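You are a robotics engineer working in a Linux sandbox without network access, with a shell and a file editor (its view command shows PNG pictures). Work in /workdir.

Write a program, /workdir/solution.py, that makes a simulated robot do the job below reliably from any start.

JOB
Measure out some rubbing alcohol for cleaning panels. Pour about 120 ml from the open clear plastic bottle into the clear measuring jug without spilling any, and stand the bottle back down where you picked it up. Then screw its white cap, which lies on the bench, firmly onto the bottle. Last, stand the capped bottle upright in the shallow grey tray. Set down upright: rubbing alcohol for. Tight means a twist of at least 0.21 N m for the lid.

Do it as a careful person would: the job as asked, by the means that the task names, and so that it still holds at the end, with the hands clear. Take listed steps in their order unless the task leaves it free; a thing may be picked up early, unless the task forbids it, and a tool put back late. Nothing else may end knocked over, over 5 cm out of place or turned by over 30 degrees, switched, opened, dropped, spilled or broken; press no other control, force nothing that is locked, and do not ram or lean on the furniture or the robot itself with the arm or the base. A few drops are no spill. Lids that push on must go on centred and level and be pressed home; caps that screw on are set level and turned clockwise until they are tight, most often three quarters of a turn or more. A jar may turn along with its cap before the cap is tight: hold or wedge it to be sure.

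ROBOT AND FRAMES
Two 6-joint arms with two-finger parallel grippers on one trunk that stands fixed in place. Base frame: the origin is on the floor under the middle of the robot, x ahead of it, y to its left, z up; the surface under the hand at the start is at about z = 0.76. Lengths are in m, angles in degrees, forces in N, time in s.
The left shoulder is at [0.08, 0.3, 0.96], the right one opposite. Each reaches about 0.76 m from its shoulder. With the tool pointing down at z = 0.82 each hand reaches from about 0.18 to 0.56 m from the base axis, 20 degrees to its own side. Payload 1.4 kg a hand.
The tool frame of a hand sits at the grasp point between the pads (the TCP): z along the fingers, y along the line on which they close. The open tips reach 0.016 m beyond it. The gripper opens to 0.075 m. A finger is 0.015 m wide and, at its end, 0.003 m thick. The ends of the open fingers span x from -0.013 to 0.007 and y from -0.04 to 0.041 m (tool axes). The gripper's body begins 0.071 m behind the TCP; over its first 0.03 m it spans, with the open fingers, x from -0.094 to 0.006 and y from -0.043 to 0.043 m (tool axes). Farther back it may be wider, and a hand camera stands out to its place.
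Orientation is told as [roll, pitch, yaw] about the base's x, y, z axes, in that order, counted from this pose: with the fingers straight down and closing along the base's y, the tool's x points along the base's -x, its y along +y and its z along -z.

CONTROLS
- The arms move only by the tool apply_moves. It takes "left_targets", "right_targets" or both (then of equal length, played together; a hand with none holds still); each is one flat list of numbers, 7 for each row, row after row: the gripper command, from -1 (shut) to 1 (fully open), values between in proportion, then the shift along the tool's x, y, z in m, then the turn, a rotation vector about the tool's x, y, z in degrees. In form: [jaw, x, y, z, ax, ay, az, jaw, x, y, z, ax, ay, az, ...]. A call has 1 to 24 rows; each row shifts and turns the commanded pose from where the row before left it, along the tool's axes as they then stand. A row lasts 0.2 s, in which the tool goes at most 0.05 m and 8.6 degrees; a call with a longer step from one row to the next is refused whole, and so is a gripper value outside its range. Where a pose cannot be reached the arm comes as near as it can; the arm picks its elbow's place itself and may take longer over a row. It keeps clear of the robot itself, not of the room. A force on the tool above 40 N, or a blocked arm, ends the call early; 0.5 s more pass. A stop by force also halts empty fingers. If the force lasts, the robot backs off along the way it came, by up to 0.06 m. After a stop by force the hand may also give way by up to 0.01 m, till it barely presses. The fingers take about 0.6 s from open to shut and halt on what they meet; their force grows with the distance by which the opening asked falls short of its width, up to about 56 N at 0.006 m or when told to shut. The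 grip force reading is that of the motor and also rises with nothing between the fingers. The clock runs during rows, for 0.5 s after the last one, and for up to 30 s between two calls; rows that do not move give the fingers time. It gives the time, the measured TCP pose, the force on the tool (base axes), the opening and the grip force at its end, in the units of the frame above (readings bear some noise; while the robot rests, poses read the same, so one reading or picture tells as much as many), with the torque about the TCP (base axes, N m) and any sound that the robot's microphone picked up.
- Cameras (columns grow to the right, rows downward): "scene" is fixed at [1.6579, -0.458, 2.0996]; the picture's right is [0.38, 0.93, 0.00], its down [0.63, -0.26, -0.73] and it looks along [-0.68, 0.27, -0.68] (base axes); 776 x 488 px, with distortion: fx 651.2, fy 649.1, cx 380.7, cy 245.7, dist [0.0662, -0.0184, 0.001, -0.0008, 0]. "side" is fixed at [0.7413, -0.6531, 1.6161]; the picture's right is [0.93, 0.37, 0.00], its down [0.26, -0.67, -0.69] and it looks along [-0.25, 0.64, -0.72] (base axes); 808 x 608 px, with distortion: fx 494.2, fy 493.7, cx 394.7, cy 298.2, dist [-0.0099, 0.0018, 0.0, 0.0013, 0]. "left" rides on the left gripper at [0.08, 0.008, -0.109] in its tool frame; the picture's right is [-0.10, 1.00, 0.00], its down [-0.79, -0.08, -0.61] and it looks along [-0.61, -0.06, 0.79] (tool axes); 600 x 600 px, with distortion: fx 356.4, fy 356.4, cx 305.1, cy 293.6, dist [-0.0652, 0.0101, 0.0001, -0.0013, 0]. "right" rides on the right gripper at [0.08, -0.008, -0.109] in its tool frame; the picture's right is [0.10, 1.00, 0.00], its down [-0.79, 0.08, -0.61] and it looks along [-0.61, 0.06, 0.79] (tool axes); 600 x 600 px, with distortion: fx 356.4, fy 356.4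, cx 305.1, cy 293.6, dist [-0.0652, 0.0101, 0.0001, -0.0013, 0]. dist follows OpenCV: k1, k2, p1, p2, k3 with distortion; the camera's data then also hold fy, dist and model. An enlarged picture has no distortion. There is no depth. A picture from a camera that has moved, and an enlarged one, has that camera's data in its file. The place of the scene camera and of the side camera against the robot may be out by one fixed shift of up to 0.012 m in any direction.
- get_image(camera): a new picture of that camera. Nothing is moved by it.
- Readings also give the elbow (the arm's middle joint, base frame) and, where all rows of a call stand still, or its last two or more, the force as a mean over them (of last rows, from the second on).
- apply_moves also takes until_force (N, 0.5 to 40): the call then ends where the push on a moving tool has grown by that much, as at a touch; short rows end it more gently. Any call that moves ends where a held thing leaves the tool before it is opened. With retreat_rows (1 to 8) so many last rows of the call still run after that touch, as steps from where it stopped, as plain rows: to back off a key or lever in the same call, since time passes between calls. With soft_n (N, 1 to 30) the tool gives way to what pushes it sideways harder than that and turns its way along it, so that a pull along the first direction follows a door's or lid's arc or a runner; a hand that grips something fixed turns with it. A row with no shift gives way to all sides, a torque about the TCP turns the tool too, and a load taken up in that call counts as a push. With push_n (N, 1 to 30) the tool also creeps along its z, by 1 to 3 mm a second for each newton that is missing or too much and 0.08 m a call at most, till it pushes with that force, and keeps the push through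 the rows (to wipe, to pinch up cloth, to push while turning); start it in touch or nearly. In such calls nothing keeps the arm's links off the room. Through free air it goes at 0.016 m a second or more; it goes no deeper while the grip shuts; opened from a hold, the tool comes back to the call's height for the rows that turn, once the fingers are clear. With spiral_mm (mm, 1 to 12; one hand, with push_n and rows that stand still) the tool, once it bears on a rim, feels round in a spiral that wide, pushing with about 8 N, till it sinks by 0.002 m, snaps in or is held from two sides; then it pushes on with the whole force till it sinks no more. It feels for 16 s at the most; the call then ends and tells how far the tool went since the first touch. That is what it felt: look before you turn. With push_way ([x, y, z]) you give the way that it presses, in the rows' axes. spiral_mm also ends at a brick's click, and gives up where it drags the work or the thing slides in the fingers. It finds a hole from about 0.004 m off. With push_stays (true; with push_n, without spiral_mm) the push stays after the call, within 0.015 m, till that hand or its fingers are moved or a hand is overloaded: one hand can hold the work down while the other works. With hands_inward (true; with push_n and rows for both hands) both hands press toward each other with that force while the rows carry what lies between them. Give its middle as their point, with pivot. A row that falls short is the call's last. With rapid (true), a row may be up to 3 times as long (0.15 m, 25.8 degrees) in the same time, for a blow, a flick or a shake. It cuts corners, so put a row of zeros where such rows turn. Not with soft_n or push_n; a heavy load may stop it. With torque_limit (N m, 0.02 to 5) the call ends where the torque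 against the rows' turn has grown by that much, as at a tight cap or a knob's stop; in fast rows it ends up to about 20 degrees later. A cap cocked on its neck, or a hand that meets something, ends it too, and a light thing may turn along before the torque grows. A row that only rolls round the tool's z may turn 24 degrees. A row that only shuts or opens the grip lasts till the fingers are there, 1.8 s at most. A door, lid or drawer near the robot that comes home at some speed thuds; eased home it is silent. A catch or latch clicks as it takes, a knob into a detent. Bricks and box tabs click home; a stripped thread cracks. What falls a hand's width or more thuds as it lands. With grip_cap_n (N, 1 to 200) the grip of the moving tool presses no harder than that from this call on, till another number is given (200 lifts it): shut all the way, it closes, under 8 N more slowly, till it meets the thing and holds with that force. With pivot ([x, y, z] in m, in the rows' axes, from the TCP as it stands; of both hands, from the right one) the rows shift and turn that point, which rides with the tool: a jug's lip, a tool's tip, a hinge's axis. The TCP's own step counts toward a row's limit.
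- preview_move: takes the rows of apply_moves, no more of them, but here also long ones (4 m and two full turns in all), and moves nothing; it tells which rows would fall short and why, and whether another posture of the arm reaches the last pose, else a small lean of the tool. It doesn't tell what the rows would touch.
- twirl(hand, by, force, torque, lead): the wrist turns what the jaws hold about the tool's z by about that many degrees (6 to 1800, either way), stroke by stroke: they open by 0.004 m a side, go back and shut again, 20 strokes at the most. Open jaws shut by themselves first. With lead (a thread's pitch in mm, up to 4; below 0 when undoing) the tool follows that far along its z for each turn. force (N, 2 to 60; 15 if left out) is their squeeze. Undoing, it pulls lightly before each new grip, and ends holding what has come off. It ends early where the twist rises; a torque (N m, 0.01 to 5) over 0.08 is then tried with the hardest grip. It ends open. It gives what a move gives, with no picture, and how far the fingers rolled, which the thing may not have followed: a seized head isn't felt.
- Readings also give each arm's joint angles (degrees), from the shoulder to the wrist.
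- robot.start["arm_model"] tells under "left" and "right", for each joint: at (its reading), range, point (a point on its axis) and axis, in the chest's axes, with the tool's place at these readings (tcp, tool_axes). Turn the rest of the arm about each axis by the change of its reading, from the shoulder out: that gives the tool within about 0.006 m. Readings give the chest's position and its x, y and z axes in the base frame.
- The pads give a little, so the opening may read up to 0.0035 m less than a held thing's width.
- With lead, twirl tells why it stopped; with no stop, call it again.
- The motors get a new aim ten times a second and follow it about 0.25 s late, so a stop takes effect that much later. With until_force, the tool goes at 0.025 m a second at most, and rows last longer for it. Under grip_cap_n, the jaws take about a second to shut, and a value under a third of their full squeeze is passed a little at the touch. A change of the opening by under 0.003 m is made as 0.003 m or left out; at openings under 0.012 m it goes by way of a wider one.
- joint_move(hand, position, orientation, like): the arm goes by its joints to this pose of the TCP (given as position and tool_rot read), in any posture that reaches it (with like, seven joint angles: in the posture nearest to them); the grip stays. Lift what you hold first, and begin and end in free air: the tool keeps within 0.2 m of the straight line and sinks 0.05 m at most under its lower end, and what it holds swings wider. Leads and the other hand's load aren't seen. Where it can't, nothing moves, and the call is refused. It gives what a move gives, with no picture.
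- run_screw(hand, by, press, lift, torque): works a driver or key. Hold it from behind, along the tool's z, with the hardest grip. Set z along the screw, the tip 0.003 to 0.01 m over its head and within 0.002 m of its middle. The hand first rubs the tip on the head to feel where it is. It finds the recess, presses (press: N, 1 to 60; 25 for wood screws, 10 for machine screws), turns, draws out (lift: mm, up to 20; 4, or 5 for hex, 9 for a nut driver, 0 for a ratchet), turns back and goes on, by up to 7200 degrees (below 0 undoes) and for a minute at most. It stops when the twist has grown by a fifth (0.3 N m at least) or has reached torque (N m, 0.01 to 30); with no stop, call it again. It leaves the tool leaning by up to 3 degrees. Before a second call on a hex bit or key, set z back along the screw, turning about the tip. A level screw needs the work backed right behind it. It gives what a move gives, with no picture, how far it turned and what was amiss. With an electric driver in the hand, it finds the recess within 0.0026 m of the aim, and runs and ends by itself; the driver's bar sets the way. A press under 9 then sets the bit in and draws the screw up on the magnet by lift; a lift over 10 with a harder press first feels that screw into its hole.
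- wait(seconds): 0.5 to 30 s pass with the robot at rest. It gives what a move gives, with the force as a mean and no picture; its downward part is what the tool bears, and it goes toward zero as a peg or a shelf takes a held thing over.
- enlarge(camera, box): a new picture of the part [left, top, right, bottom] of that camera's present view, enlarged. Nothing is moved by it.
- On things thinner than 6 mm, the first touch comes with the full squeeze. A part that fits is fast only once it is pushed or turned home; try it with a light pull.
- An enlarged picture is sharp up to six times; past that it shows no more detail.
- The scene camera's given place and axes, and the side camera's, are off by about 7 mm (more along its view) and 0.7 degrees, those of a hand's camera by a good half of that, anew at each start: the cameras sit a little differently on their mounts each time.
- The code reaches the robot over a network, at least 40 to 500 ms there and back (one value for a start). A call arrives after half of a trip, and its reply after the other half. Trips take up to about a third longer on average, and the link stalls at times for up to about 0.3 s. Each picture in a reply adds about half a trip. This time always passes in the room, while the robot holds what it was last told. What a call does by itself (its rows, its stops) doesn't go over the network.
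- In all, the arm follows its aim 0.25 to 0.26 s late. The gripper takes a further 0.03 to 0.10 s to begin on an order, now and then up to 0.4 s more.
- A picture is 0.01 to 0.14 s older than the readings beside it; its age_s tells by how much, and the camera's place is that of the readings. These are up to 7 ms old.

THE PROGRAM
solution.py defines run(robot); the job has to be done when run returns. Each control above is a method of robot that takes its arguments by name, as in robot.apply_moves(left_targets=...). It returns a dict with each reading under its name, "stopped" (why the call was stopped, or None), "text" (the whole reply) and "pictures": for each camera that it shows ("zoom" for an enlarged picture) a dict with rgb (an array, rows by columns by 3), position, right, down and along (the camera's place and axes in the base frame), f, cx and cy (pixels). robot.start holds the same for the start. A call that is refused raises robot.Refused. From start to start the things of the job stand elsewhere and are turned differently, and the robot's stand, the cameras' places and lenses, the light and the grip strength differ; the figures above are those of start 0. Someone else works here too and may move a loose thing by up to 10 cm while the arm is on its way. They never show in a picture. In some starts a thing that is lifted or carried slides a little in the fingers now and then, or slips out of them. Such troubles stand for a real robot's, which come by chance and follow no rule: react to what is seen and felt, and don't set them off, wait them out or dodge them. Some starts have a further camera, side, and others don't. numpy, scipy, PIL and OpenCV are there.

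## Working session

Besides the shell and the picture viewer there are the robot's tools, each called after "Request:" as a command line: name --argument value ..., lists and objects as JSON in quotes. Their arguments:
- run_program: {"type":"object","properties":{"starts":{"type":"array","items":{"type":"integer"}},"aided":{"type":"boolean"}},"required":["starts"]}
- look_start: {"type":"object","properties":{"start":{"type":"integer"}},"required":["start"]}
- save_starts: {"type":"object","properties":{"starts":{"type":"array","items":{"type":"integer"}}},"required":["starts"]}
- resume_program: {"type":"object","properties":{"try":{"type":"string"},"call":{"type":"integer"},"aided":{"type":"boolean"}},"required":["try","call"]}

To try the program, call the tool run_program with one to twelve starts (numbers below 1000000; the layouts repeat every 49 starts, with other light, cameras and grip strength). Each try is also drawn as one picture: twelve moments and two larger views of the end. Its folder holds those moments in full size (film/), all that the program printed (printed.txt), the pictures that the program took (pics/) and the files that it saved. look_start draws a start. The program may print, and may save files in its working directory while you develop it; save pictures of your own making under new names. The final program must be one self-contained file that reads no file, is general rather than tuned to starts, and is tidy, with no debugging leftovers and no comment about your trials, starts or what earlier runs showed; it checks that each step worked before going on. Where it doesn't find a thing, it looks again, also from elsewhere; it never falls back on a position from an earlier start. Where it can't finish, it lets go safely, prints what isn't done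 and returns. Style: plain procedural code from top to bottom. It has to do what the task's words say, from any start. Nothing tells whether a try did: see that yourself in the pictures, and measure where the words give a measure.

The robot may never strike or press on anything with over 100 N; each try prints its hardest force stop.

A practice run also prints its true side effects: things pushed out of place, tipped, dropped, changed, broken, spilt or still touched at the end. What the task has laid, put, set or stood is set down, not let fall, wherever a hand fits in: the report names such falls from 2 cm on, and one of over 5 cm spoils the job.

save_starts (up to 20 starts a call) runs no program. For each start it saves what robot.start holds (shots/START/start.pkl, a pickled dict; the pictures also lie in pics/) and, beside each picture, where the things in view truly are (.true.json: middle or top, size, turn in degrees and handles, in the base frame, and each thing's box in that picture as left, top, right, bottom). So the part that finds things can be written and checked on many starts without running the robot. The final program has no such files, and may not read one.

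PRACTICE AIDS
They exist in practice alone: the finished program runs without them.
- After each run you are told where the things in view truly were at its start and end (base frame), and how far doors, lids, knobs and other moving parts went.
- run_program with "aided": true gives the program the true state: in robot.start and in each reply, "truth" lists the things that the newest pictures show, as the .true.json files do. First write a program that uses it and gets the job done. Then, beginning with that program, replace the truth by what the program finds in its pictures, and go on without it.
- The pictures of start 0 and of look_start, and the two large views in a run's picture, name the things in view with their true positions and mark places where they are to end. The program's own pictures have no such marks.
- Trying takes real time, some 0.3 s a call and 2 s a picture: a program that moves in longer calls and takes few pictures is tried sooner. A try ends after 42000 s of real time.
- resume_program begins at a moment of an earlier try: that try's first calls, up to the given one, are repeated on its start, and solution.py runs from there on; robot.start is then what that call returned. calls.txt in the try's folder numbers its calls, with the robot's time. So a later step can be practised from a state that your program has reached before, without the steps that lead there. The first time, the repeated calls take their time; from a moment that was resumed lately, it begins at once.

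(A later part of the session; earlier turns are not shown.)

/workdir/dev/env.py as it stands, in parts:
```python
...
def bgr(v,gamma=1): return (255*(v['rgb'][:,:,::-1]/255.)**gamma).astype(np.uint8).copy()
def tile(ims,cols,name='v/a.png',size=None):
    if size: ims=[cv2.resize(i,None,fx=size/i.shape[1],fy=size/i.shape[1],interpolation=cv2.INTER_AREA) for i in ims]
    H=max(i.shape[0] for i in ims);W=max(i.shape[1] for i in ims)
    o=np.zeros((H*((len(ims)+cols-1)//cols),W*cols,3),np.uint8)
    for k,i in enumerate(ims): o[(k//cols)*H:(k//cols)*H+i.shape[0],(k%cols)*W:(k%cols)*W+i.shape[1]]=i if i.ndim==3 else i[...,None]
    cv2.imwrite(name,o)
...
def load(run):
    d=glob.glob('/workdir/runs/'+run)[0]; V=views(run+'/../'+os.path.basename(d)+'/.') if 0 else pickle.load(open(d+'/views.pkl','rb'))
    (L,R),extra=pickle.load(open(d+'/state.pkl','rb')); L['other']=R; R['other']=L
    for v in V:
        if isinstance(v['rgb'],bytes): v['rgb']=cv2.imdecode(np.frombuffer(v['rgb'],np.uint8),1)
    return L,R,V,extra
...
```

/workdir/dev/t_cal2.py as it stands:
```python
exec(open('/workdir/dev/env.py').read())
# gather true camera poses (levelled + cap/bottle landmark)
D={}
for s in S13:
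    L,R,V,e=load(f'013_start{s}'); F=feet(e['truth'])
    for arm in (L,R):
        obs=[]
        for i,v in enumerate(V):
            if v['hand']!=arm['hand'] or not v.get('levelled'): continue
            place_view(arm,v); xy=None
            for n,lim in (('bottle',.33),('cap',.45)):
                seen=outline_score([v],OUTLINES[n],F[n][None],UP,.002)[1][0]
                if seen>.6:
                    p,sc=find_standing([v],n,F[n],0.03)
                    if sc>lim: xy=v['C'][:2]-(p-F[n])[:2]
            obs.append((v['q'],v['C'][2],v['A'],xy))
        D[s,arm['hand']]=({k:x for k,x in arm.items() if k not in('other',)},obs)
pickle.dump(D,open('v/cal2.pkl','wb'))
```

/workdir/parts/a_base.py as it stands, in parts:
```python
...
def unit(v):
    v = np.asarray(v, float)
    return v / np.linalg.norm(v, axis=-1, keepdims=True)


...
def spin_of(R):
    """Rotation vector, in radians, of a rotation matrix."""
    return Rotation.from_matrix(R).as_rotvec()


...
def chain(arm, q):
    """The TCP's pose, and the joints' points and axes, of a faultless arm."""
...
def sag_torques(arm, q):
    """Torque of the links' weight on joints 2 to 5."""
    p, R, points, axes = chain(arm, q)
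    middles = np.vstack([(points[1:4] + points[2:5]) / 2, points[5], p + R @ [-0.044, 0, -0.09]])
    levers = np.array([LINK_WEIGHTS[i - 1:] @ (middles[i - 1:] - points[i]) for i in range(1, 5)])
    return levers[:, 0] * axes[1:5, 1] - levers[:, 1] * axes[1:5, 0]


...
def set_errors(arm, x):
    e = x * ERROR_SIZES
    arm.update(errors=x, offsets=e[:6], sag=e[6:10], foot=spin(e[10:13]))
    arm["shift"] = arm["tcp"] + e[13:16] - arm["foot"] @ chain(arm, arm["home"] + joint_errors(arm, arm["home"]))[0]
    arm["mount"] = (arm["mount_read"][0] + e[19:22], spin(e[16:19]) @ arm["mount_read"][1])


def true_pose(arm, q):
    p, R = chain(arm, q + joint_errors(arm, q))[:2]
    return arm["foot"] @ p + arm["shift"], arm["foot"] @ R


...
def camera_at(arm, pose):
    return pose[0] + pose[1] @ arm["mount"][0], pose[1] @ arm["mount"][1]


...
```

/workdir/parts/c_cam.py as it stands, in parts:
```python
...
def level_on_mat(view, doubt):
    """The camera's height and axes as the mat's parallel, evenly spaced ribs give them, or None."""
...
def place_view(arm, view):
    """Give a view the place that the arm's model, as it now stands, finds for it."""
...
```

```bash
cd /workdir && sed -i "s/for s in S13:/for s in (11,35,1,40):/; s/013_start/014_start/" dev/t_cal2.py && python3 dev/t_cal2.py
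cat > dev/t_cal4.py <<'EOF'
exec(open('/workdir/dev/env.py').read())
D=pickle.load(open('v/cal2.pkl','rb'))
ERROR_SIZES=np.r_[[2,4,4,5,4,4],[0.08,0.15,0.6,0.6],np.radians([0.3,1.0,0.2]),[0.03]*3,np.radians([0.4]*3),[0.003]*3]
base_je=joint_errors
def fit(arm,obs,extra,n):
    global joint_errors
    P0=arm['points'].copy(); A0=arm['axes'].copy()
    def res(x):
        global joint_errors
        y=x[22:]; joint_errors=base_je; arm['points']=P0; arm['axes']=A0
        if 'gain' in extra: joint_errors=lambda a,q,y=y: base_je(a,q)+0.03*y[:6]*(q-a['home']); y=y[6:]
        if 'ecc' in extra: joint_errors=lambda a,q,y=y: base_je(a,q)+1.5*y[:6]*np.sin(np.radians(q))+1.5*y[6:12]*np.cos(np.radians(q)); y=y[12:]
        if 'back' in extra: joint_errors=lambda a,q,y=y: base_je(a,q)+np.r_[0,y[:4]*np.tanh(sag_torques(a,q)/.05),0]; y=y[4:]
        if 'len' in extra: arm['points']=P0+.003*y[:18].reshape(6,3); y=y[18:]
        if 'axes' in extra: arm['axes']=unit(A0+.015*y[:18].reshape(6,3)); y=y[18:]
        set_errors(arm,x[:22]); rows=[]
        for q,h,Av,xy in obs:
            C,A=camera_at(arm,true_pose(arm,q))
            rows.append(np.r_[np.degrees(spin_of(Av@A.T))/.15,(h-C[2])/.001,(xy-C[:2])/.001 if xy is not None else [0,0]])
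        return np.array(rows)
    x=least_squares(lambda x:np.r_[x,np.concatenate([r/(1+r@r/16)**.25 for r in res(x)])],np.zeros(22+n),max_nfev=15).x
    r=res(x); arm['points']=P0; arm['axes']=A0; joint_errors=base_je
    return x,r
for k,(arm,obs) in D.items():
    print(k,len(obs))
    for extra,n in ((),0),(('gain',),6),(('ecc',),12),(('back',),4),(('len',),18),(('axes',),18):
        x,r=fit(arm,obs,extra,n); e=x[:22]*ERROR_SIZES
        print('  ',extra,'med',np.median(np.abs(r),0).round(1),'rms',np.sqrt((r**2).mean(0)).round(1),'off',e[:6].round(1),'sag',e[6:10].round(2),'foot',np.degrees(e[10:13]).round(1),x[22:].round(1) if n<13 else '',flush=True)
EOF
python3 dev/t_cal4.py
```

```text
(11, 'left') 11
   () med [0.9 2.5 1.  5.  1.5 2.9] rms [ 1.6  6.3  1.2 10.1  2.3  4.6] off [-0.6  1.   1.5  2.  -1.6 -0.2] sag [ 0.02 -0.08  1.07  0.15] foot [-0.1 -1.8  0. ] []
   ('gain',) med [0.9 1.7 1.1 3.5 1.3 2.2] rms [1.4 5.1 2.1 9.6 2.2 4. ] off [-1.1 -0.3  3.1  1.  -1.5 -0.4] sag [-0.04 -0.04  0.49  0.01] foot [-0.2 -1.6  0. ] [ 0.4 -0.8 -1.4 -1.   0.2  0.1]
   ('ecc',) med [1.1 1.  1.  2.5 1.1 2.1] rms [1.6 4.9 2.1 9.4 2.  3.8] off [-1.4  1.3  2.7  2.4 -2.7 -0.2] sag [-0.04 -0.03  0.9   0.01] foot [-0.1 -1.8  0. ] [ 0.7 -1.2  0.4 -1.3  0.7  0.2  0.  -0.5  1.8 -0.1 -0.2 -0.3]
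   ('back',) med [1.  2.5 0.9 4.8 1.5 2.9] rms [ 1.6  6.2  1.4 10.   2.2  4.6] off [-0.6  1.   1.5  2.  -1.6 -0.1] sag [ 0.02 -0.08  1.06 -0.03] foot [-0.2 -2.   0. ] [0.1 0.1 0.1 0.1]
   ('len',) med [0.6 1.6 1.3 2.8 1.  1.8] rms [1.5 5.7 1.2 7.8 1.6 4.1] off [-0.4 -1.1  3.7  0.6 -1.6 -0.1] sag [ 0.11 -0.02  1.27 -0.03] foot [-0. -2.  0.] 
   ('axes',) med [1.3 1.7 0.7 3.7 1.5 2.3] rms [2.  5.8 1.1 9.4 2.3 3.5] off [-1.  -0.4  2.   1.7 -2.   0. ] sag [ 0.03 -0.09  1.03  0.65] foot [ 0.  -1.3  0. ] 
(11, 'right') 24
   () med [0.6 1.1 0.8 1.2 0.4 0.8] rms [0.8 2.  0.8 4.3 1.4 1.1] off [-0.2  0.5  0.6 -1.1 -0.9 -0.6] sag [0.04 0.14 0.07 0.69] foot [-0.1 -1.7 -0. ] []
   ('gain',) med [0.6 1.  0.5 1.3 0.3 0.7] rms [0.8 1.9 0.8 4.3 1.5 1.1] off [-0.1  0.8  0.5 -1.  -0.9 -0.6] sag [ 0.03  0.14 -0.08  0.18] foot [-0.1 -1.8 -0. ] [-0.1 -0.  -0.1 -0.1 -0.2 -0. ]
   ('ecc',) med [0.4 0.9 0.4 1.3 0.3 0.7] rms [0.7 1.7 0.7 4.3 1.5 1.1] off [-0.2  0.9  1.  -1.6 -1.3 -0.7] sag [ 0.04  0.14 -0.12  0.19] foot [-0.1 -1.8 -0. ] [-0.2 -0.1 -0.3  0.2  0.3 -0.   0.  -0.1  0.1  0.4  0.3  0.1]
   ('back',) med [0.6 1.1 0.7 1.1 0.4 0.9] rms [0.7 2.  0.8 4.3 1.4 1.1] off [-0.2  0.5  0.6 -1.  -0.9 -0.6] sag [0.04 0.13 0.07 0.47] foot [-0.1 -1.7 -0. ] [ 0.   0.  -0.   0.1]
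   ('len',) med [0.5 1.3 0.8 1.1 0.5 0.5] rms [0.8 1.9 0.8 4.  1.4 1. ] off [-0.2  0.9  0.5 -0.8 -0.8 -0.6] sag [0.03 0.05 0.09 0.66] foot [-0.1 -1.6 -0. ] 
   ('axes',) med [0.4 1.1 0.6 1.1 0.4 0.7] rms [0.7 1.9 0.8 4.3 1.3 1.1] off [-0.1 -0.3  0.7 -0.8 -0.9 -0.6] sag [0.05 0.13 0.09 0.77] foot [-0. -1. -0.] 
(35, 'left') 24
   () med [0.5 0.5 1.2 0.8 0.5 0.8] rms [1.  1.7 1.4 1.4 1.3 1.6] off [ 0.1  0.4  0.1 -2.   0.1 -1.9] sag [0.04 0.13 0.17 0.73] foot [-0.1 -1.  -0. ] []
   ('gain',) med [0.6 0.4 1.2 0.7 0.4 0.7] rms [1.  1.6 1.3 1.4 1.3 1.6] off [ 0.1  0.7 -0.4 -1.7  0.  -1.9] sag [0.04 0.13 0.44 0.08] foot [-0.1 -1.1 -0. ] [-0.1  0.2  0.3  0.3 -0.2  0. ]
   ('ecc',) med [0.4 0.4 1.1 0.6 0.4 0.6] rms [0.9 1.6 1.3 1.3 1.3 1.6] off [ 0.   0.3  0.3 -2.5 -0.9 -2. ] sag [0.04 0.12 0.46 0.07] foot [-0.1 -1.1 -0. ] [-0.1  0.3 -0.4  0.6  0.7  0.   0.1  0.2 -0.3 -0.   0.5  0.1]
   ('back',) med [0.4 0.6 1.1 0.8 0.5 0.9] rms [0.9 1.7 1.4 1.4 1.3 1.6] off [ 0.1  0.4  0.2 -1.9  0.1 -1.9] sag [0.04 0.12 0.18 0.24] foot [-0.1 -1.  -0. ] [ 0.   0.  -0.1  0.1]
   ('len',) med [0.6 0.5 1.2 0.5 0.4 0.7] rms [1.  1.7 1.4 1.3 1.2 1.5] off [-0.   0.8 -0.5 -1.1  0.1 -2. ] sag [0.04 0.02 0.2  0.69] foot [-0.1 -0.9 -0. ] 
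   ('axes',) med [0.5 0.5 1.  0.7 0.6 0.8] rms [0.8 1.7 1.3 1.4 1.3 1.5] off [ 0.4 -0.5  0.2 -1.9  0.4 -1.8] sag [0.05 0.13 0.13 0.69] foot [-0.1 -0.2 -0. ] 
(35, 'right') 19
   () med [0.6 1.1 0.7 2.6 1.3 0.9] rms [1.  4.4 1.1 5.1 2.5 2.2] off [ 0.1  0.9  1.7  0.3 -0.7  1.6] sag [ 0.05 -0.23  1.02  0.33] foot [-0.  -2.1  0. ] []
   ('gain',) med [0.7 1.2 0.8 2.8 1.3 0.9] rms [1.1 4.3 1.1 5.  2.5 2.2] off [ 0.2  1.5  1.7  0.2 -0.6  1.5] sag [-0.03 -0.21  0.8  -0.02] foot [ 0.1 -2.1  0. ] [-0.1  0.1 -0.3 -0.3 -0.2 -0.1]
   ('ecc',) med [0.7 1.1 0.6 2.4 1.3 0.8] rms [1.1 4.3 1.1 4.9 2.6 2.2] off [ 1.1  1.2  1.4  1.  -0.2  1.6] sag [-0.05 -0.21  0.96  0.  ] foot [ 0.  -2.2  0. ] [-0.3  0.3  0.3 -0.7 -0.3 -0.1 -0.6  0.1  0.4 -0.1  0.1 -0.1]
   ('back',) med [0.6 1.2 0.6 2.6 1.3 0.9] rms [1.  4.4 1.1 5.1 2.5 2.2] off [ 0.1  0.8  1.6  0.2 -0.7  1.5] sag [ 0.05 -0.23  1.    0.03] foot [-0.  -2.1  0. ] [0.1 0.1 0.  0.1]
   ('len',) med [0.4 1.1 0.6 2.  0.9 0.8] rms [1.  4.4 1.1 4.8 2.4 2. ] off [ 0.2  0.7  1.2  0.4 -0.5  1.6] sag [ 0.04 -0.09  0.85  0.35] foot [ 0.1 -2.   0. ] 
   ('axes',) med [0.7 1.2 0.6 2.8 1.  0.9] rms [1.1 4.3 1.2 5.  2.4 2.2] off [-0.1  0.2  1.4  0.4 -0.6  1.4] sag [ 0.05 -0.22  1.03  0.35] foot [ 0.  -1.5  0. ] 
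(1, 'left') 24
   () med [0.6 0.8 1.  1.1 0.6 0.8] rms [1.  1.2 1.2 1.6 1.  1.7] off [0.3 0.  0.4 0.2 1.1 8.3] sag [0.07 0.12 0.28 1.2 ] foot [-0.1 -1.4 -0. ] []
   ('gain',) med [0.6 0.7 0.7 1.1 0.6 0.8] rms [1.1 1.1 1.1 1.6 0.9 1.6] off [ 0.4  0.4 -0.   0.2  1.1  8.3] sag [0.07 0.13 0.72 0.06] foot [-0.1 -1.5 -0. ] [-0.1  0.1  0.2  0.4 -0.4  0. ]
   ('ecc',) med [0.6 0.8 0.8 1.  0.5 0.9] rms [0.9 1.2 1.  1.5 0.8 1.6] off [ 0.3 -0.8  0.3  0.6  0.5  8.3] sag [0.06 0.13 0.75 0.04] foot [-0.1 -1.5 -0. ] [-0.1  0.4 -0.3  0.1  0.4  0.   0.   0.8 -0.3 -0.5  0.6 -0. ]
   ('back',) med [0.5 0.6 1.  1.2 0.6 0.8] rms [0.9 1.2 1.2 1.7 0.9 1.7] off [0.3 0.  0.4 0.2 1.1 8.3] sag [0.07 0.11 0.27 0.54] foot [-0.1 -1.4 -0. ] [0.  0.  0.  0.2]
   ('len',) med [0.7 0.8 1.  0.8 0.6 0.6] rms [1.  1.1 1.2 1.5 0.9 1.5] off [0.2 0.3 0.1 0.6 1.1 8.2] sag [0.07 0.03 0.31 1.06] foot [-0.1 -1.4 -0. ] 
   ('axes',) med [0.6 0.8 0.7 1.  0.6 0.6] rms [1.  1.  1.  1.5 0.9 1.6] off [ 0.5 -1.   0.5  0.   1.1  8.5] sag [0.07 0.14 0.26 1.12] foot [-0.1 -0.6 -0. ] 
(1, 'right') 23
   () med [0.6 0.3 0.8 0.8 0.4 0.6] rms [0.6 0.5 0.9 1.1 0.6 0.7] off [-0.1  0.6  0.6 -0.8 -0.5  0.3] sag [ 0.05 -0.05  0.55  0.5 ] foot [-0.1 -1.4 -0. ] []
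   ('gain',) med [0.5 0.4 0.8 0.7 0.4 0.6] rms [0.5 0.5 0.9 1.1 0.6 0.7] off [-0.   1.   0.4 -0.6 -0.5  0.3] sag [ 0.02 -0.06  0.41  0.17] foot [-0.1 -1.5 -0. ] [-0.1  0.1 -0.  -0.1 -0.1 -0. ]
   ('ecc',) med [0.5 0.4 0.8 0.8 0.4 0.6] rms [0.5 0.5 0.9 1.1 0.6 0.8] off [-0.   0.5  0.7 -0.5 -0.5  0.3] sag [ 0.02 -0.06  0.41  0.1 ] foot [-0.1 -1.5 -0. ] [-0.1  0.2 -0.2 -0.1  0.  -0.   0.   0.2  0.   0.1  0.2  0. ]
   ('back',) med [0.3 0.3 0.9 0.8 0.5 0.6] rms [0.5 0.5 0.9 1.1 0.6 0.7] off [-0.1  0.6  0.5 -0.7 -0.5  0.3] sag [ 0.05 -0.06  0.56  0.07] foot [-0.1 -1.4 -0. ] [ 0.   0.  -0.   0.1]
   ('len',) med [0.5 0.4 0.8 0.9 0.2 0.7] rms [0.6 0.5 0.9 1.  0.5 0.7] off [-0.   0.8  0.6 -1.3 -0.4  0.3] sag [0.05 0.   0.49 0.49] foot [-0.1 -1.4 -0. ] 
   ('axes',) med [0.4 0.3 0.6 0.8 0.4 0.4] rms [0.5 0.5 0.8 1.1 0.6 0.7] off [ 0.1  0.   0.4 -0.8 -0.3  0.3] sag [ 0.05 -0.05  0.53  0.43] foot [ 0. -1.  0.] 
(40, 'left') 22
   () med [0.5 0.9 0.8 0.7 1.  0.5] rms [1.1 2.2 1.3 2.7 1.6 2.2] off [ 0.4  0.5 -0.3 -4.3  1.4  0.7] sag [0.03 0.04 0.46 0.76] foot [-0.3 -0.5 -0. ] []
   ('gain',) med [0.7 0.6 0.8 0.8 0.9 0.5] rms [1.1 2.2 1.3 2.7 1.6 2.2] off [ 0.5  0.8 -0.7 -4.1  1.3  0.7] sag [0.03 0.04 0.35 0.17] foot [-0.2 -0.7 -0. ] [-0.2  0.1  0.1 -0.  -0.3 -0.1]
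   ('ecc',) med [0.7 0.5 0.8 0.9 0.9 0.5] rms [1.1 2.1 1.3 2.7 1.6 2.1] off [ 0.2  1.3 -1.4 -3.   1.   0.7] sag [0.03 0.04 0.5  0.16] foot [-0.3 -0.7 -0. ] [-0.1  0.1  0.6 -0.7  0.2 -0.1  0.3 -0.4 -0.2 -0.6  0.4  0.1]
   ('back',) med [0.5 0.9 0.9 0.8 1.  0.5] rms [1.1 2.2 1.3 2.7 1.6 2.1] off [ 0.4  0.5 -0.2 -4.1  1.4  0.7] sag [0.03 0.03 0.46 0.35] foot [-0.3 -0.6 -0. ] [ 0.  -0.  -0.2  0.1]
   ('len',) med [0.5 0.9 0.8 0.9 0.9 0.4] rms [1.1 2.2 1.3 2.7 1.6 2.2] off [ 0.4  0.2 -0.3 -4.   1.4  0.7] sag [0.02 0.07 0.34 0.76] foot [-0.3 -0.6 -0. ] 
   ('axes',) med [0.6 1.  0.8 0.7 1.  0.7] rms [1.1 2.2 1.3 2.7 1.6 2.1] off [ 0.4  0.4 -0.3 -4.2  1.2  0.7] sag [0.03 0.02 0.47 0.82] foot [-0.1 -0.5 -0. ] 
(40, 'right') 24
   () med [0.5 0.6 0.8 1.4 0.7 0.8] rms [0.9 2.  1.  3.  1.2 1.3] off [-0.6  1.  -0.1  1.  -1.7 -3. ] sag [0.04 0.07 0.55 0.49] foot [-0.1 -1.4 -0. ] []
   ('gain',) med [0.6 0.4 0.7 1.5 0.7 0.7] rms [0.8 2.  1.1 2.9 1.2 1.3] off [-0.5  1.4 -0.3  1.  -1.7 -2.9] sag [0.02 0.06 0.63 0.05] foot [-0.  -1.5 -0. ] [-0.1  0.2  0.1  0.1 -0.2 -0. ]
   ('ecc',) med [0.6 0.5 0.8 1.5 0.6 0.7] rms [0.9 2.  1.  2.9 1.2 1.3] off [-0.7  1.  -0.2  0.8 -1.2 -3. ] sag [0.02 0.06 0.64 0.04] foot [-0.  -1.5 -0. ] [-0.   0.2 -0.1  0.2 -0.4 -0.   0.1  0.1 -0.1  0.   0.2  0.1]
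   ('back',) med [0.5 0.5 0.8 1.5 0.8 0.8] rms [0.8 2.  1.  3.  1.2 1.3] off [-0.6  0.9 -0.1  0.9 -1.7 -3. ] sag [ 0.04  0.06  0.56 -0.13] foot [-0.1 -1.4 -0. ] [ 0.1 -0.   0.   0.1]
   ('len',) med [0.4 0.5 0.8 1.2 0.6 0.6] rms [0.9 2.  1.  2.9 1.2 1.2] off [-0.5  1.3  0.6  0.5 -1.7 -2.9] sag [0.02 0.   0.46 0.6 ] foot [-0.  -1.5 -0. ] 
   ('axes',) med [0.6 0.6 0.6 1.4 0.7 0.9] rms [0.9 2.  0.9 2.9 1.2 1.4] off [-0.6  0.9 -0.   1.3 -1.4 -3.1] sag [0.04 0.05 0.54 0.5 ] foot [ 0.  -1.3 -0. ] 
```

```bash
cd /workdir && cat > dev/t_cal5.py <<'EOF'
exec(open('/workdir/dev/env.py').read())
D=pickle.load(open('v/cal2.pkl','rb'))
ERROR_SIZES=np.r_[[2,4,4,5,4,4],[0.08,0.15,0.6,0.6],np.radians([0.3,1.0,0.2]),[0.03]*3,np.radians([0.4]*3),[0.003]*3]
for k in [(35,'right'),(11,'right'),(11,'left')]:
    arm,obs=D[k]
    def res(x):
        set_errors(arm,x); rows=[]
        for q,h,A0,xy in obs:
            C,A=camera_at(arm,true_pose(arm,q))
            rows.append(np.r_[np.degrees(spin_of(A0@A.T))/.15,(h-C[2])/.001,(xy-C[:2])/.001 if xy is not None else [0,0]])
        return np.array(rows)
    x=least_squares(lambda x:np.r_[x,np.concatenate([r/(1+r@r/16)**.25 for r in res(x)])],np.zeros(22)).x
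    r=res(x); print(k); qp=obs[0][0]
    for (q,h,A0,xy),ri in zip(obs,r):
        C,A=camera_at(arm,true_pose(arm,q)); p,R,pts,ax=chain(arm,q)
        J=np.r_[ax.T/.15,np.radians(np.cross(ax,C-pts).T[[2,0,1]])/.001]
        n=6 if xy is not None else 4
        dq=np.linalg.lstsq(np.r_[J[:n],np.eye(6)*.7],np.r_[ri[:n],np.zeros(6)],rcond=None)[0]
        print(q.round().astype(int),'dir',np.sign(q-qp).astype(int),'tau',sag_torques(arm,q).round(1),'dq',dq.round(1),'r',ri.round().astype(int)); qp=q
EOF
python3 dev/t_cal5.py
```

```text
(35, 'right')
[-12   7  87  62  91 -57] dir [0 0 0 0 0 0] tau [ 6.   5.1  0.7 -0. ] dq [ 0.6 -0.6  1.5 -0.8  0.2  0.4] r [ 0  0  1 -4 -1  4]
[21 14 82 49 86 51] dir [ 1  1 -1 -1 -1  1] tau [7.2 5.4 0.9 0. ] dq [ 0.   0.4 -1.2  1.   0.4  0.2] r [-2  1 -2  3  1  1]
[27  5 88 59 86 -8] dir [ 1 -1  1  1 -1 -1] tau [5.8 5.2 0.8 0. ] dq [ 1.9 -2.8  6.6 -5.9  2.2  1.3] r [ -2 -17  -2 -18  -8   6]
[ 25   5  90  47  94 103] dir [-1  1  1 -1  1  1] tau [ 6.1  5.4  0.9 -0. ] dq [-0.1 -0.5  0.5 -0.2 -0.4 -0.2] r [ 2 -1  2  1 -2 -1]
[ 31  14  80  71  83 -63] dir [ 1  1 -1  1 -1 -1] tau [6.7 4.9 0.4 0.1] dq [-0.5 -0.1 -0.1  0.3 -0.4 -0.3] r [ 2  1 -1  1  0 -3]
[ 22  26  64  62  74 -92] dir [-1  1 -1 -1 -1 -1] tau [8.4 5.1 0.7 0.1] dq [-0.2  0.8 -1.7  1.2 -0.1  0. ] r [ 0  3 -2  2  2 -1]
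[ 53  18  81  62 109 -16] dir [ 1 -1  1  1  1  1] tau [ 7.3  5.1  0.5 -0.2] dq [-0.1  0.2  0.6 -1.   0.1 -0.1] r [ 0 -1  0 -4  2  1]
[42 42 44 73 87  7] dir [-1  1 -1  1 -1  1] tau [9.9 4.9 0.6 0. ] dq [ 0.2  0.3 -1.   0.7  0.3  0.1] r [-1 -1  0  2 -1  1]
[ 40   8  97  49  97 -25] dir [-1 -1  1 -1  1 -1] tau [ 6.3  5.2  0.7 -0.1] dq [ 0.6  0.2  0.6 -0.9  0.4  0.3] r [ 0 -2  1 -4 -1  3]
[ 23 -28 116  52  88  20] dir [-1 -1  1  1 -1  1] tau [1.9 5.4 1.  0. ] dq [-0.4  0.1 -0.9  0.8 -0.4 -0.4] r [ 0  1  1  4  0 -2]
[ 44  18  67  78 105 103] dir [ 1  1 -1  1  1  1] tau [ 7.1  4.8  0.5 -0.1] dq [ 0.  -1.6  3.6 -2.6  0.4 -0.1] r [ 1 -5  0 -7 -2 -3]
[  27   -1  105   45   74 -100] dir [-1 -1  1 -1 -1 -1] tau [5.1 5.3 0.8 0.1] dq [-0.4  1.2 -1.8  1.3 -0.6 -0.1] r [1 6 0 1 5 0]
[-4 18 87 46 33 26] dir [-1  1 -1  1 -1  1] tau [7.5 5.2 0.6 0.4] dq [ 0.1 -0.4  0.3  0.2  0.1 -0.2] r [-1 -1  1  1 -2  0]
[ 7 14 85 52 48 56] dir [ 1 -1 -1  1  1  1] tau [7.  5.2 0.7 0.3] dq [-0.2 -0.4  0.9 -0.6 -0.1 -0.3] r [ 0 -2  0 -2 -1 -1]
[ 34   7  87  44 100  79] dir [ 1 -1  1 -1  1  1] tau [ 6.4  5.5  1.  -0.1] dq [-0.1  0.4 -1.   0.8 -0.2  0.1] r [1 2 0 3 1 0]
[ 43  13  86  72  87 -14] dir [ 1  1 -1  1 -1 -1] tau [6.5 4.8 0.3 0. ] dq [-0.1  0.2  0.  -0.1  0.  -0.1] r [-1  0  0 -1  1  0]
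[ 34  -8 113  30 109 -24] dir [-1 -1  1 -1  1 -1] tau [ 4.6  5.6  1.1 -0.1] dq [-0.1  0.  -0.6  0.7  0.   0.2] r [ 0  1 -1  2  0  0]
[ 28  40  42  79 108 -35] dir [-1  1 -1  1 -1 -1] tau [ 9.6  4.8  0.5 -0.2] dq [-0.   0.5 -1.4  1.1 -0.2 -0.1] r [0 2 1 3 1 0]
[ 55  33  61  75 109 -24] dir [ 1 -1  1 -1  1  1] tau [ 8.9  4.8  0.3 -0.2] dq [ 0.  -0.3  1.2 -1.   0.1 -0.1] r [ 0 -1  1 -4  0  0]
(11, 'right')
[ 0 -2 90 71 90  0] dir [0 0 0 0 0 0] tau [4.7 4.9 0.6 0. ] dq [-0.5  0.4 -2.1  2.2 -0.1 -0.3] r [ 0  3 -1  9 -1 -2]
[-11   5  89  61  92 -56] dir [-1  1 -1 -1  1 -1] tau [ 5.9  5.2  0.7 -0. ] dq [ 0.1  0.3  0.2 -0.7 -0.2  0. ] r [ 1 -1  1 -3  0  0]
[20 12 85 48 86 51] dir [ 1  1 -1 -1 -1  1] tau [7.  5.4 0.9 0. ] dq [-0.2 -0.2  0.3 -0.1 -0.1 -0.2] r [ 0 -1  0  0  0 -2]
[25  3 91 59 86 -7] dir [ 1 -1  1  1 -1 -1] tau [5.5 5.2 0.7 0. ] dq [-0.1 -0.1  0.3 -0.3  0.1  0. ] r [ 0 -1 -1 -1  0 -1]
[  16   13   84   42   74 -107] dir [-1  1 -1 -1 -1 -1] tau [7.2 5.5 1.  0.1] dq [ 0.   0.1 -0.2  0.2  0.1 -0. ] r [0 0 0 0 0 0]
[ 24  25  66  44 106 -55] dir [ 1  1 -1  1  1  1] tau [ 8.6  5.5  1.1 -0.1] dq [-0.1  0.1 -0.4  0.5  0.   0. ] r [ 0  1 -1  1  0 -1]
[   8   41   41   67   71 -100] dir [-1  1 -1  1 -1 -1] tau [9.9 5.  0.8 0.2] dq [ 0.1  0.7 -1.1  0.7  0.1 -0. ] r [-1  2  0  0  2  1]
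[  6 -16 123  47  71  60] dir [-1 -1  1 -1 -1  1] tau [3.1 5.2 0.7 0.2] dq [-0.1 -0.3 -1.3  2.  -0.  -0.2] r [-1  2  0  7 -2 -1]
[ 30  -8 100  55  95 -15] dir [ 1  1 -1  1  1 -1] tau [ 4.3  5.3  0.8 -0. ] dq [-0.1 -0.2  0.9 -0.9 -0.   0. ] r [ 1 -2 -1 -3  0  0]
[ 44  17  69  77 105 104] dir [ 1  1 -1  1  1  1] tau [ 7.   4.8  0.5 -0.1] dq [-0.2 -0.1  0.3 -0.3 -0.1 -0.2] r [ 1  0  0  0  1 -1]
[-3 19 86 48 34 29] dir [-1  1  1 -1 -1 -1] tau [7.6 5.1 0.6 0.4] dq [-0.2  0.1 -0.4  0.6 -0.1 -0.4] r [ 0  0  1  1  0 -2]
[33  6 90 42 98 81] dir [ 1 -1  1 -1  1  1] tau [ 6.3  5.5  1.  -0.1] dq [ 0.1 -0.2  0.5 -0.4  0.2  0. ] r [-1 -1  0 -1 -1  0]
[32 24 57 73 74 -9] dir [-1  1 -1  1 -1 -1] tau [8.  4.9 0.7 0.1] dq [ 0.4 -0.1  0.1 -0.1  0.6  0.3] r [-2 -2 -1  1 -2  2]
[ 33  -6 111  31 108 -23] dir [ 1 -1  1 -1  1 -1] tau [ 4.8  5.6  1.  -0.1] dq [-0.   0.1 -0.1  0.1  0.   0.1] r [ 0  0 -1  0  0  0]
[ 27  36  49  76 108 -34] dir [-1  1 -1  1 -1 -1] tau [ 9.3  4.8  0.5 -0.2] dq [ 0.3 -0.3  0.9 -0.8  0.   0.2] r [ 1 -1  1 -3 -1  2]
[13 13 76 75 97 77] dir [-1 -1  1 -1 -1  1] tau [ 6.5  4.9  0.5 -0.1] dq [ 0.3  0.3 -0.6  0.4  0.1  0.2] r [-1  0  1  1  0  2]
[ 55  31  61  76 110 -21] dir [ 1  1 -1  1  1 -1] tau [ 8.7  4.8  0.4 -0.2] dq [-0.1 -0.1  0.7 -0.8  0.1  0. ] r [ 1 -1 -1 -3  1  0]
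[ 28   6 108  24 105 -77] dir [-1 -1  1 -1 -1 -1] tau [ 6.3  5.5  1.  -0.1] dq [ 0.1  0.2  0.  -0.2 -0.   0.1] r [ 0  0  0 -1  1  1]
[ 44  26  65  66 144  -5] dir [ 1  1 -1  1  1  1] tau [ 8.3  5.   0.5 -0.4] dq [-0.1  0.2 -0.7  0.7 -0.2  0.1] r [ 0  1 -1  2  0  0]
[12 31 56 78 95 61] dir [-1  1 -1  1 -1  1] tau [ 8.6  4.8  0.5 -0. ] dq [ 0.2  0.  -0.  -0.   0.1  0.1] r [-1  0  1  0  0  1]
[ 5 35 60 60 63 50] dir [-1  1  1 -1 -1 -1] tau [9.5 5.1 0.6 0.2] dq [-0.  -0.1  0.   0.  -0.1 -0.2] r [ 0 -1  1  0  0  0]
[ 17  27  73  64 105  27] dir [ 1 -1  1  1  1 -1] tau [ 8.4  5.   0.5 -0.1] dq [-0.1  0.2 -0.8  0.7 -0.1  0.1] r [ 1  1 -1  2  1  0]
[ 59   8 101  35 132 -55] dir [ 1 -1  1 -1  1 -1] tau [ 6.3  5.3  0.8 -0.3] dq [-0.   0.1  0.6 -0.9  0.2 -0. ] r [ 0 -1 -1 -3  0  0]
[ 73  23  88  63 151   3] dir [ 1  1 -1  1  1  1] tau [ 7.7  4.7  0.2 -0.5] dq [ 0.6 -0.9 -2.4  4.4 -1.   1.1] r [ 1  7  1 16 -6 -1]
(11, 'left')
[20 14 83 49 85 51] dir [0 0 0 0 0 0] tau [7.1 5.4 0.9 0. ] dq [ 0.2 -0.2  0.3 -0.4  0.4  0.2] r [ 1 -2  1 -1  0 -1]
[27  2 89 57 87 -6] dir [ 1 -1  1  1  1 -1] tau [5.5 5.2 0.8 0. ] dq [ 0.7 -0.3  3.3 -4.   0.6  0.4] r [ -1  -7   0 -14   2  -5]
[42 31 58 50 94 68] dir [ 1  1 -1 -1  1  1] tau [ 9.2  5.4  1.  -0. ] dq [ 0.2 -0.  -0.4  0.5  0.1  0.1] r [ 1  0  0  2 -1  0]
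[12 36 38 71 79  9] dir [-1  1 -1  1 -1 -1] tau [9.3 4.8 0.9 0.1] dq [-1.   0.7 -2.2  2.1 -1.  -0.7] r [-2  5 -2  5  1  7]
[18 39 49 75 87 23] dir [1 1 1 1 1 1] tau [9.6 4.9 0.5 0. ] dq [-0.  -0.4  0.6 -0.2 -0.1 -0.2] r [ 0  0 -1  0 -1  1]
[ 30   4 120 -12  80 101] dir [ 1 -1  1 -1 -1  1] tau [6.1 5.6 1.3 0. ] dq [-0.6 -0.3 -1.   1.5 -0.6  0.2] r [-2  3  1  6  3  3]
[  35    5   90   45   91 -102] dir [ 1  1 -1  1  1 -1] tau [ 6.2  5.5  1.  -0. ] dq [ 1.3  0.3  1.  -1.2  1.2  0.6] r [ 3 -2  0 -5 -3 -7]
[ 13  35  63  41  67 -55] dir [-1  1 -1 -1 -1  1] tau [9.8 5.5 1.  0.2] dq [-0.4  0.4 -0.9  1.  -0.5 -0.5] r [ 0  3 -2  0  1  3]
[ 43  25  70  46 108  63] dir [ 1 -1  1  1  1  1] tau [ 8.6  5.4  0.9 -0.1] dq [ 0.1  0.2 -1.4  1.6 -0.2  0.3] r [ 0  3  0  5 -1 -1]
[47 40 46 70 95 -5] dir [ 1  1 -1  1 -1 -1] tau [ 9.8  5.   0.6 -0. ] dq [-0.1  0.8 -0.5  0.   0.3  0.1] r [ 2  0  2 -3  2 -1]
[ 29   6 100  45  85  26] dir [-1 -1  1 -1 -1  1] tau [6.  5.3 0.8 0. ] dq [ 1.3  0.7  4.7 -7.8  1.6  0.4] r [ -1 -18  -1 -28   5  -9]
```

```bash
cd /workdir && cat > dev/t_lev.py <<'EOF'
exec(open('/workdir/dev/env.py').read())
L,R,V,e=load('014_start11'); ims=[]
for i,v in enumerate(V[:24]):
    lev=v.get('levelled'); w=dict(v); w['levelled']=None; place_view(L,w)
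    l2=level_on_mat(w,10.0)
    f=lambda l: 'None' if l is None else '%s %.1f'%(np.degrees(spin_of(l[1]@w['A'].T)).round(2),1000*(l[0]-w['C'][2]))
    print(i,v['q'].round(),f(lev),'|',f(l2))
    ims.append(bgr(v,.7)[::-1,::-1])
tile(ims[:12],4,size=480)
EOF
python3 dev/t_lev.py
```

```text
0 [-0. -1. 90. 71. 90. -0.] None | None
1 [-12.   6.  86.  63.  91. -57.] None | None
2 [20. 14. 83. 49. 85. 51.] [ 0.19 -0.13  0.18] -0.4 | [ 0.19 -0.14  0.18] -0.5
3 [27.  2. 89. 57. 87. -6.] [-0.19 -0.92 -0.06] -7.5 | [-0.19 -0.92 -0.06] -7.5
4 [ 43.  32.  45.  63.  96. -48.] None | None
5 [ 57.  26.  55.  78.  88. -34.] None | None
6 [53.  5. 87. 47. 95. -2.] None | None
7 [42. 31. 58. 50. 94. 68.] [ 0.01  0.08 -0.04] -0.1 | [ 0.01  0.07 -0.04] -0.2
8 [12. 36. 38. 71. 79.  9.] [-0.27  0.57 -0.22] 3.7 | [-0.27  0.6  -0.22] 4.0
9 [ 39.  24.  67.  79. 106.  74.] None | None
10 [18. 39. 49. 75. 87. 23.] [-0.18  0.06 -0.2 ] -1.6 | [-0.2   0.05 -0.2 ] -1.7
11 [12. 20. 75. 57. 61. 63.] None | None
12 [ 30.   4. 120. -12.  80. 101.] [-0.02  0.37  0.27] 2.7 | [-0.03  0.38  0.27] 2.8
13 [ 46.  27.  62.  78. 115.  77.] None | None
14 [  35.    5.   90.   45.   91. -102.] [ 0.39 -0.17 -0.07] 0.8 | [ 0.07  0.61 -0.28] 6.4
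15 [ 48.  19. 100.  -4.  97. -87.] None | None
16 [ 13.  35.  63.  41.  67. -55.] [-0.14 -0.06 -0.2 ] 1.9 | [-0.13 -0.06 -0.19] 2.0
17 [26. 13. 81. 71. 97. 64.] None | None
18 [ 60.  39.  60.  26. 141. -52.] None | None
19 [ 36.  36.  47.  68.  79. -44.] None | None
20 [18. 12. 84. 68. 83. 40.] None | None
21 [ 43.  25.  70.  46. 108.  63.] [-0.    0.68  0.07] 5.7 | [-0.    0.68  0.07] 5.8
22 [47. 40. 46. 70. 95. -5.] [0.1  0.13 0.29] -2.3 | [0.09 0.14 0.29] -2.2
23 [ 29.   6. 100.  45.  85.  26.] [-0.09 -2.47 -0.22] -24.0 | [-0.1  -2.47 -0.23] -23.9
```

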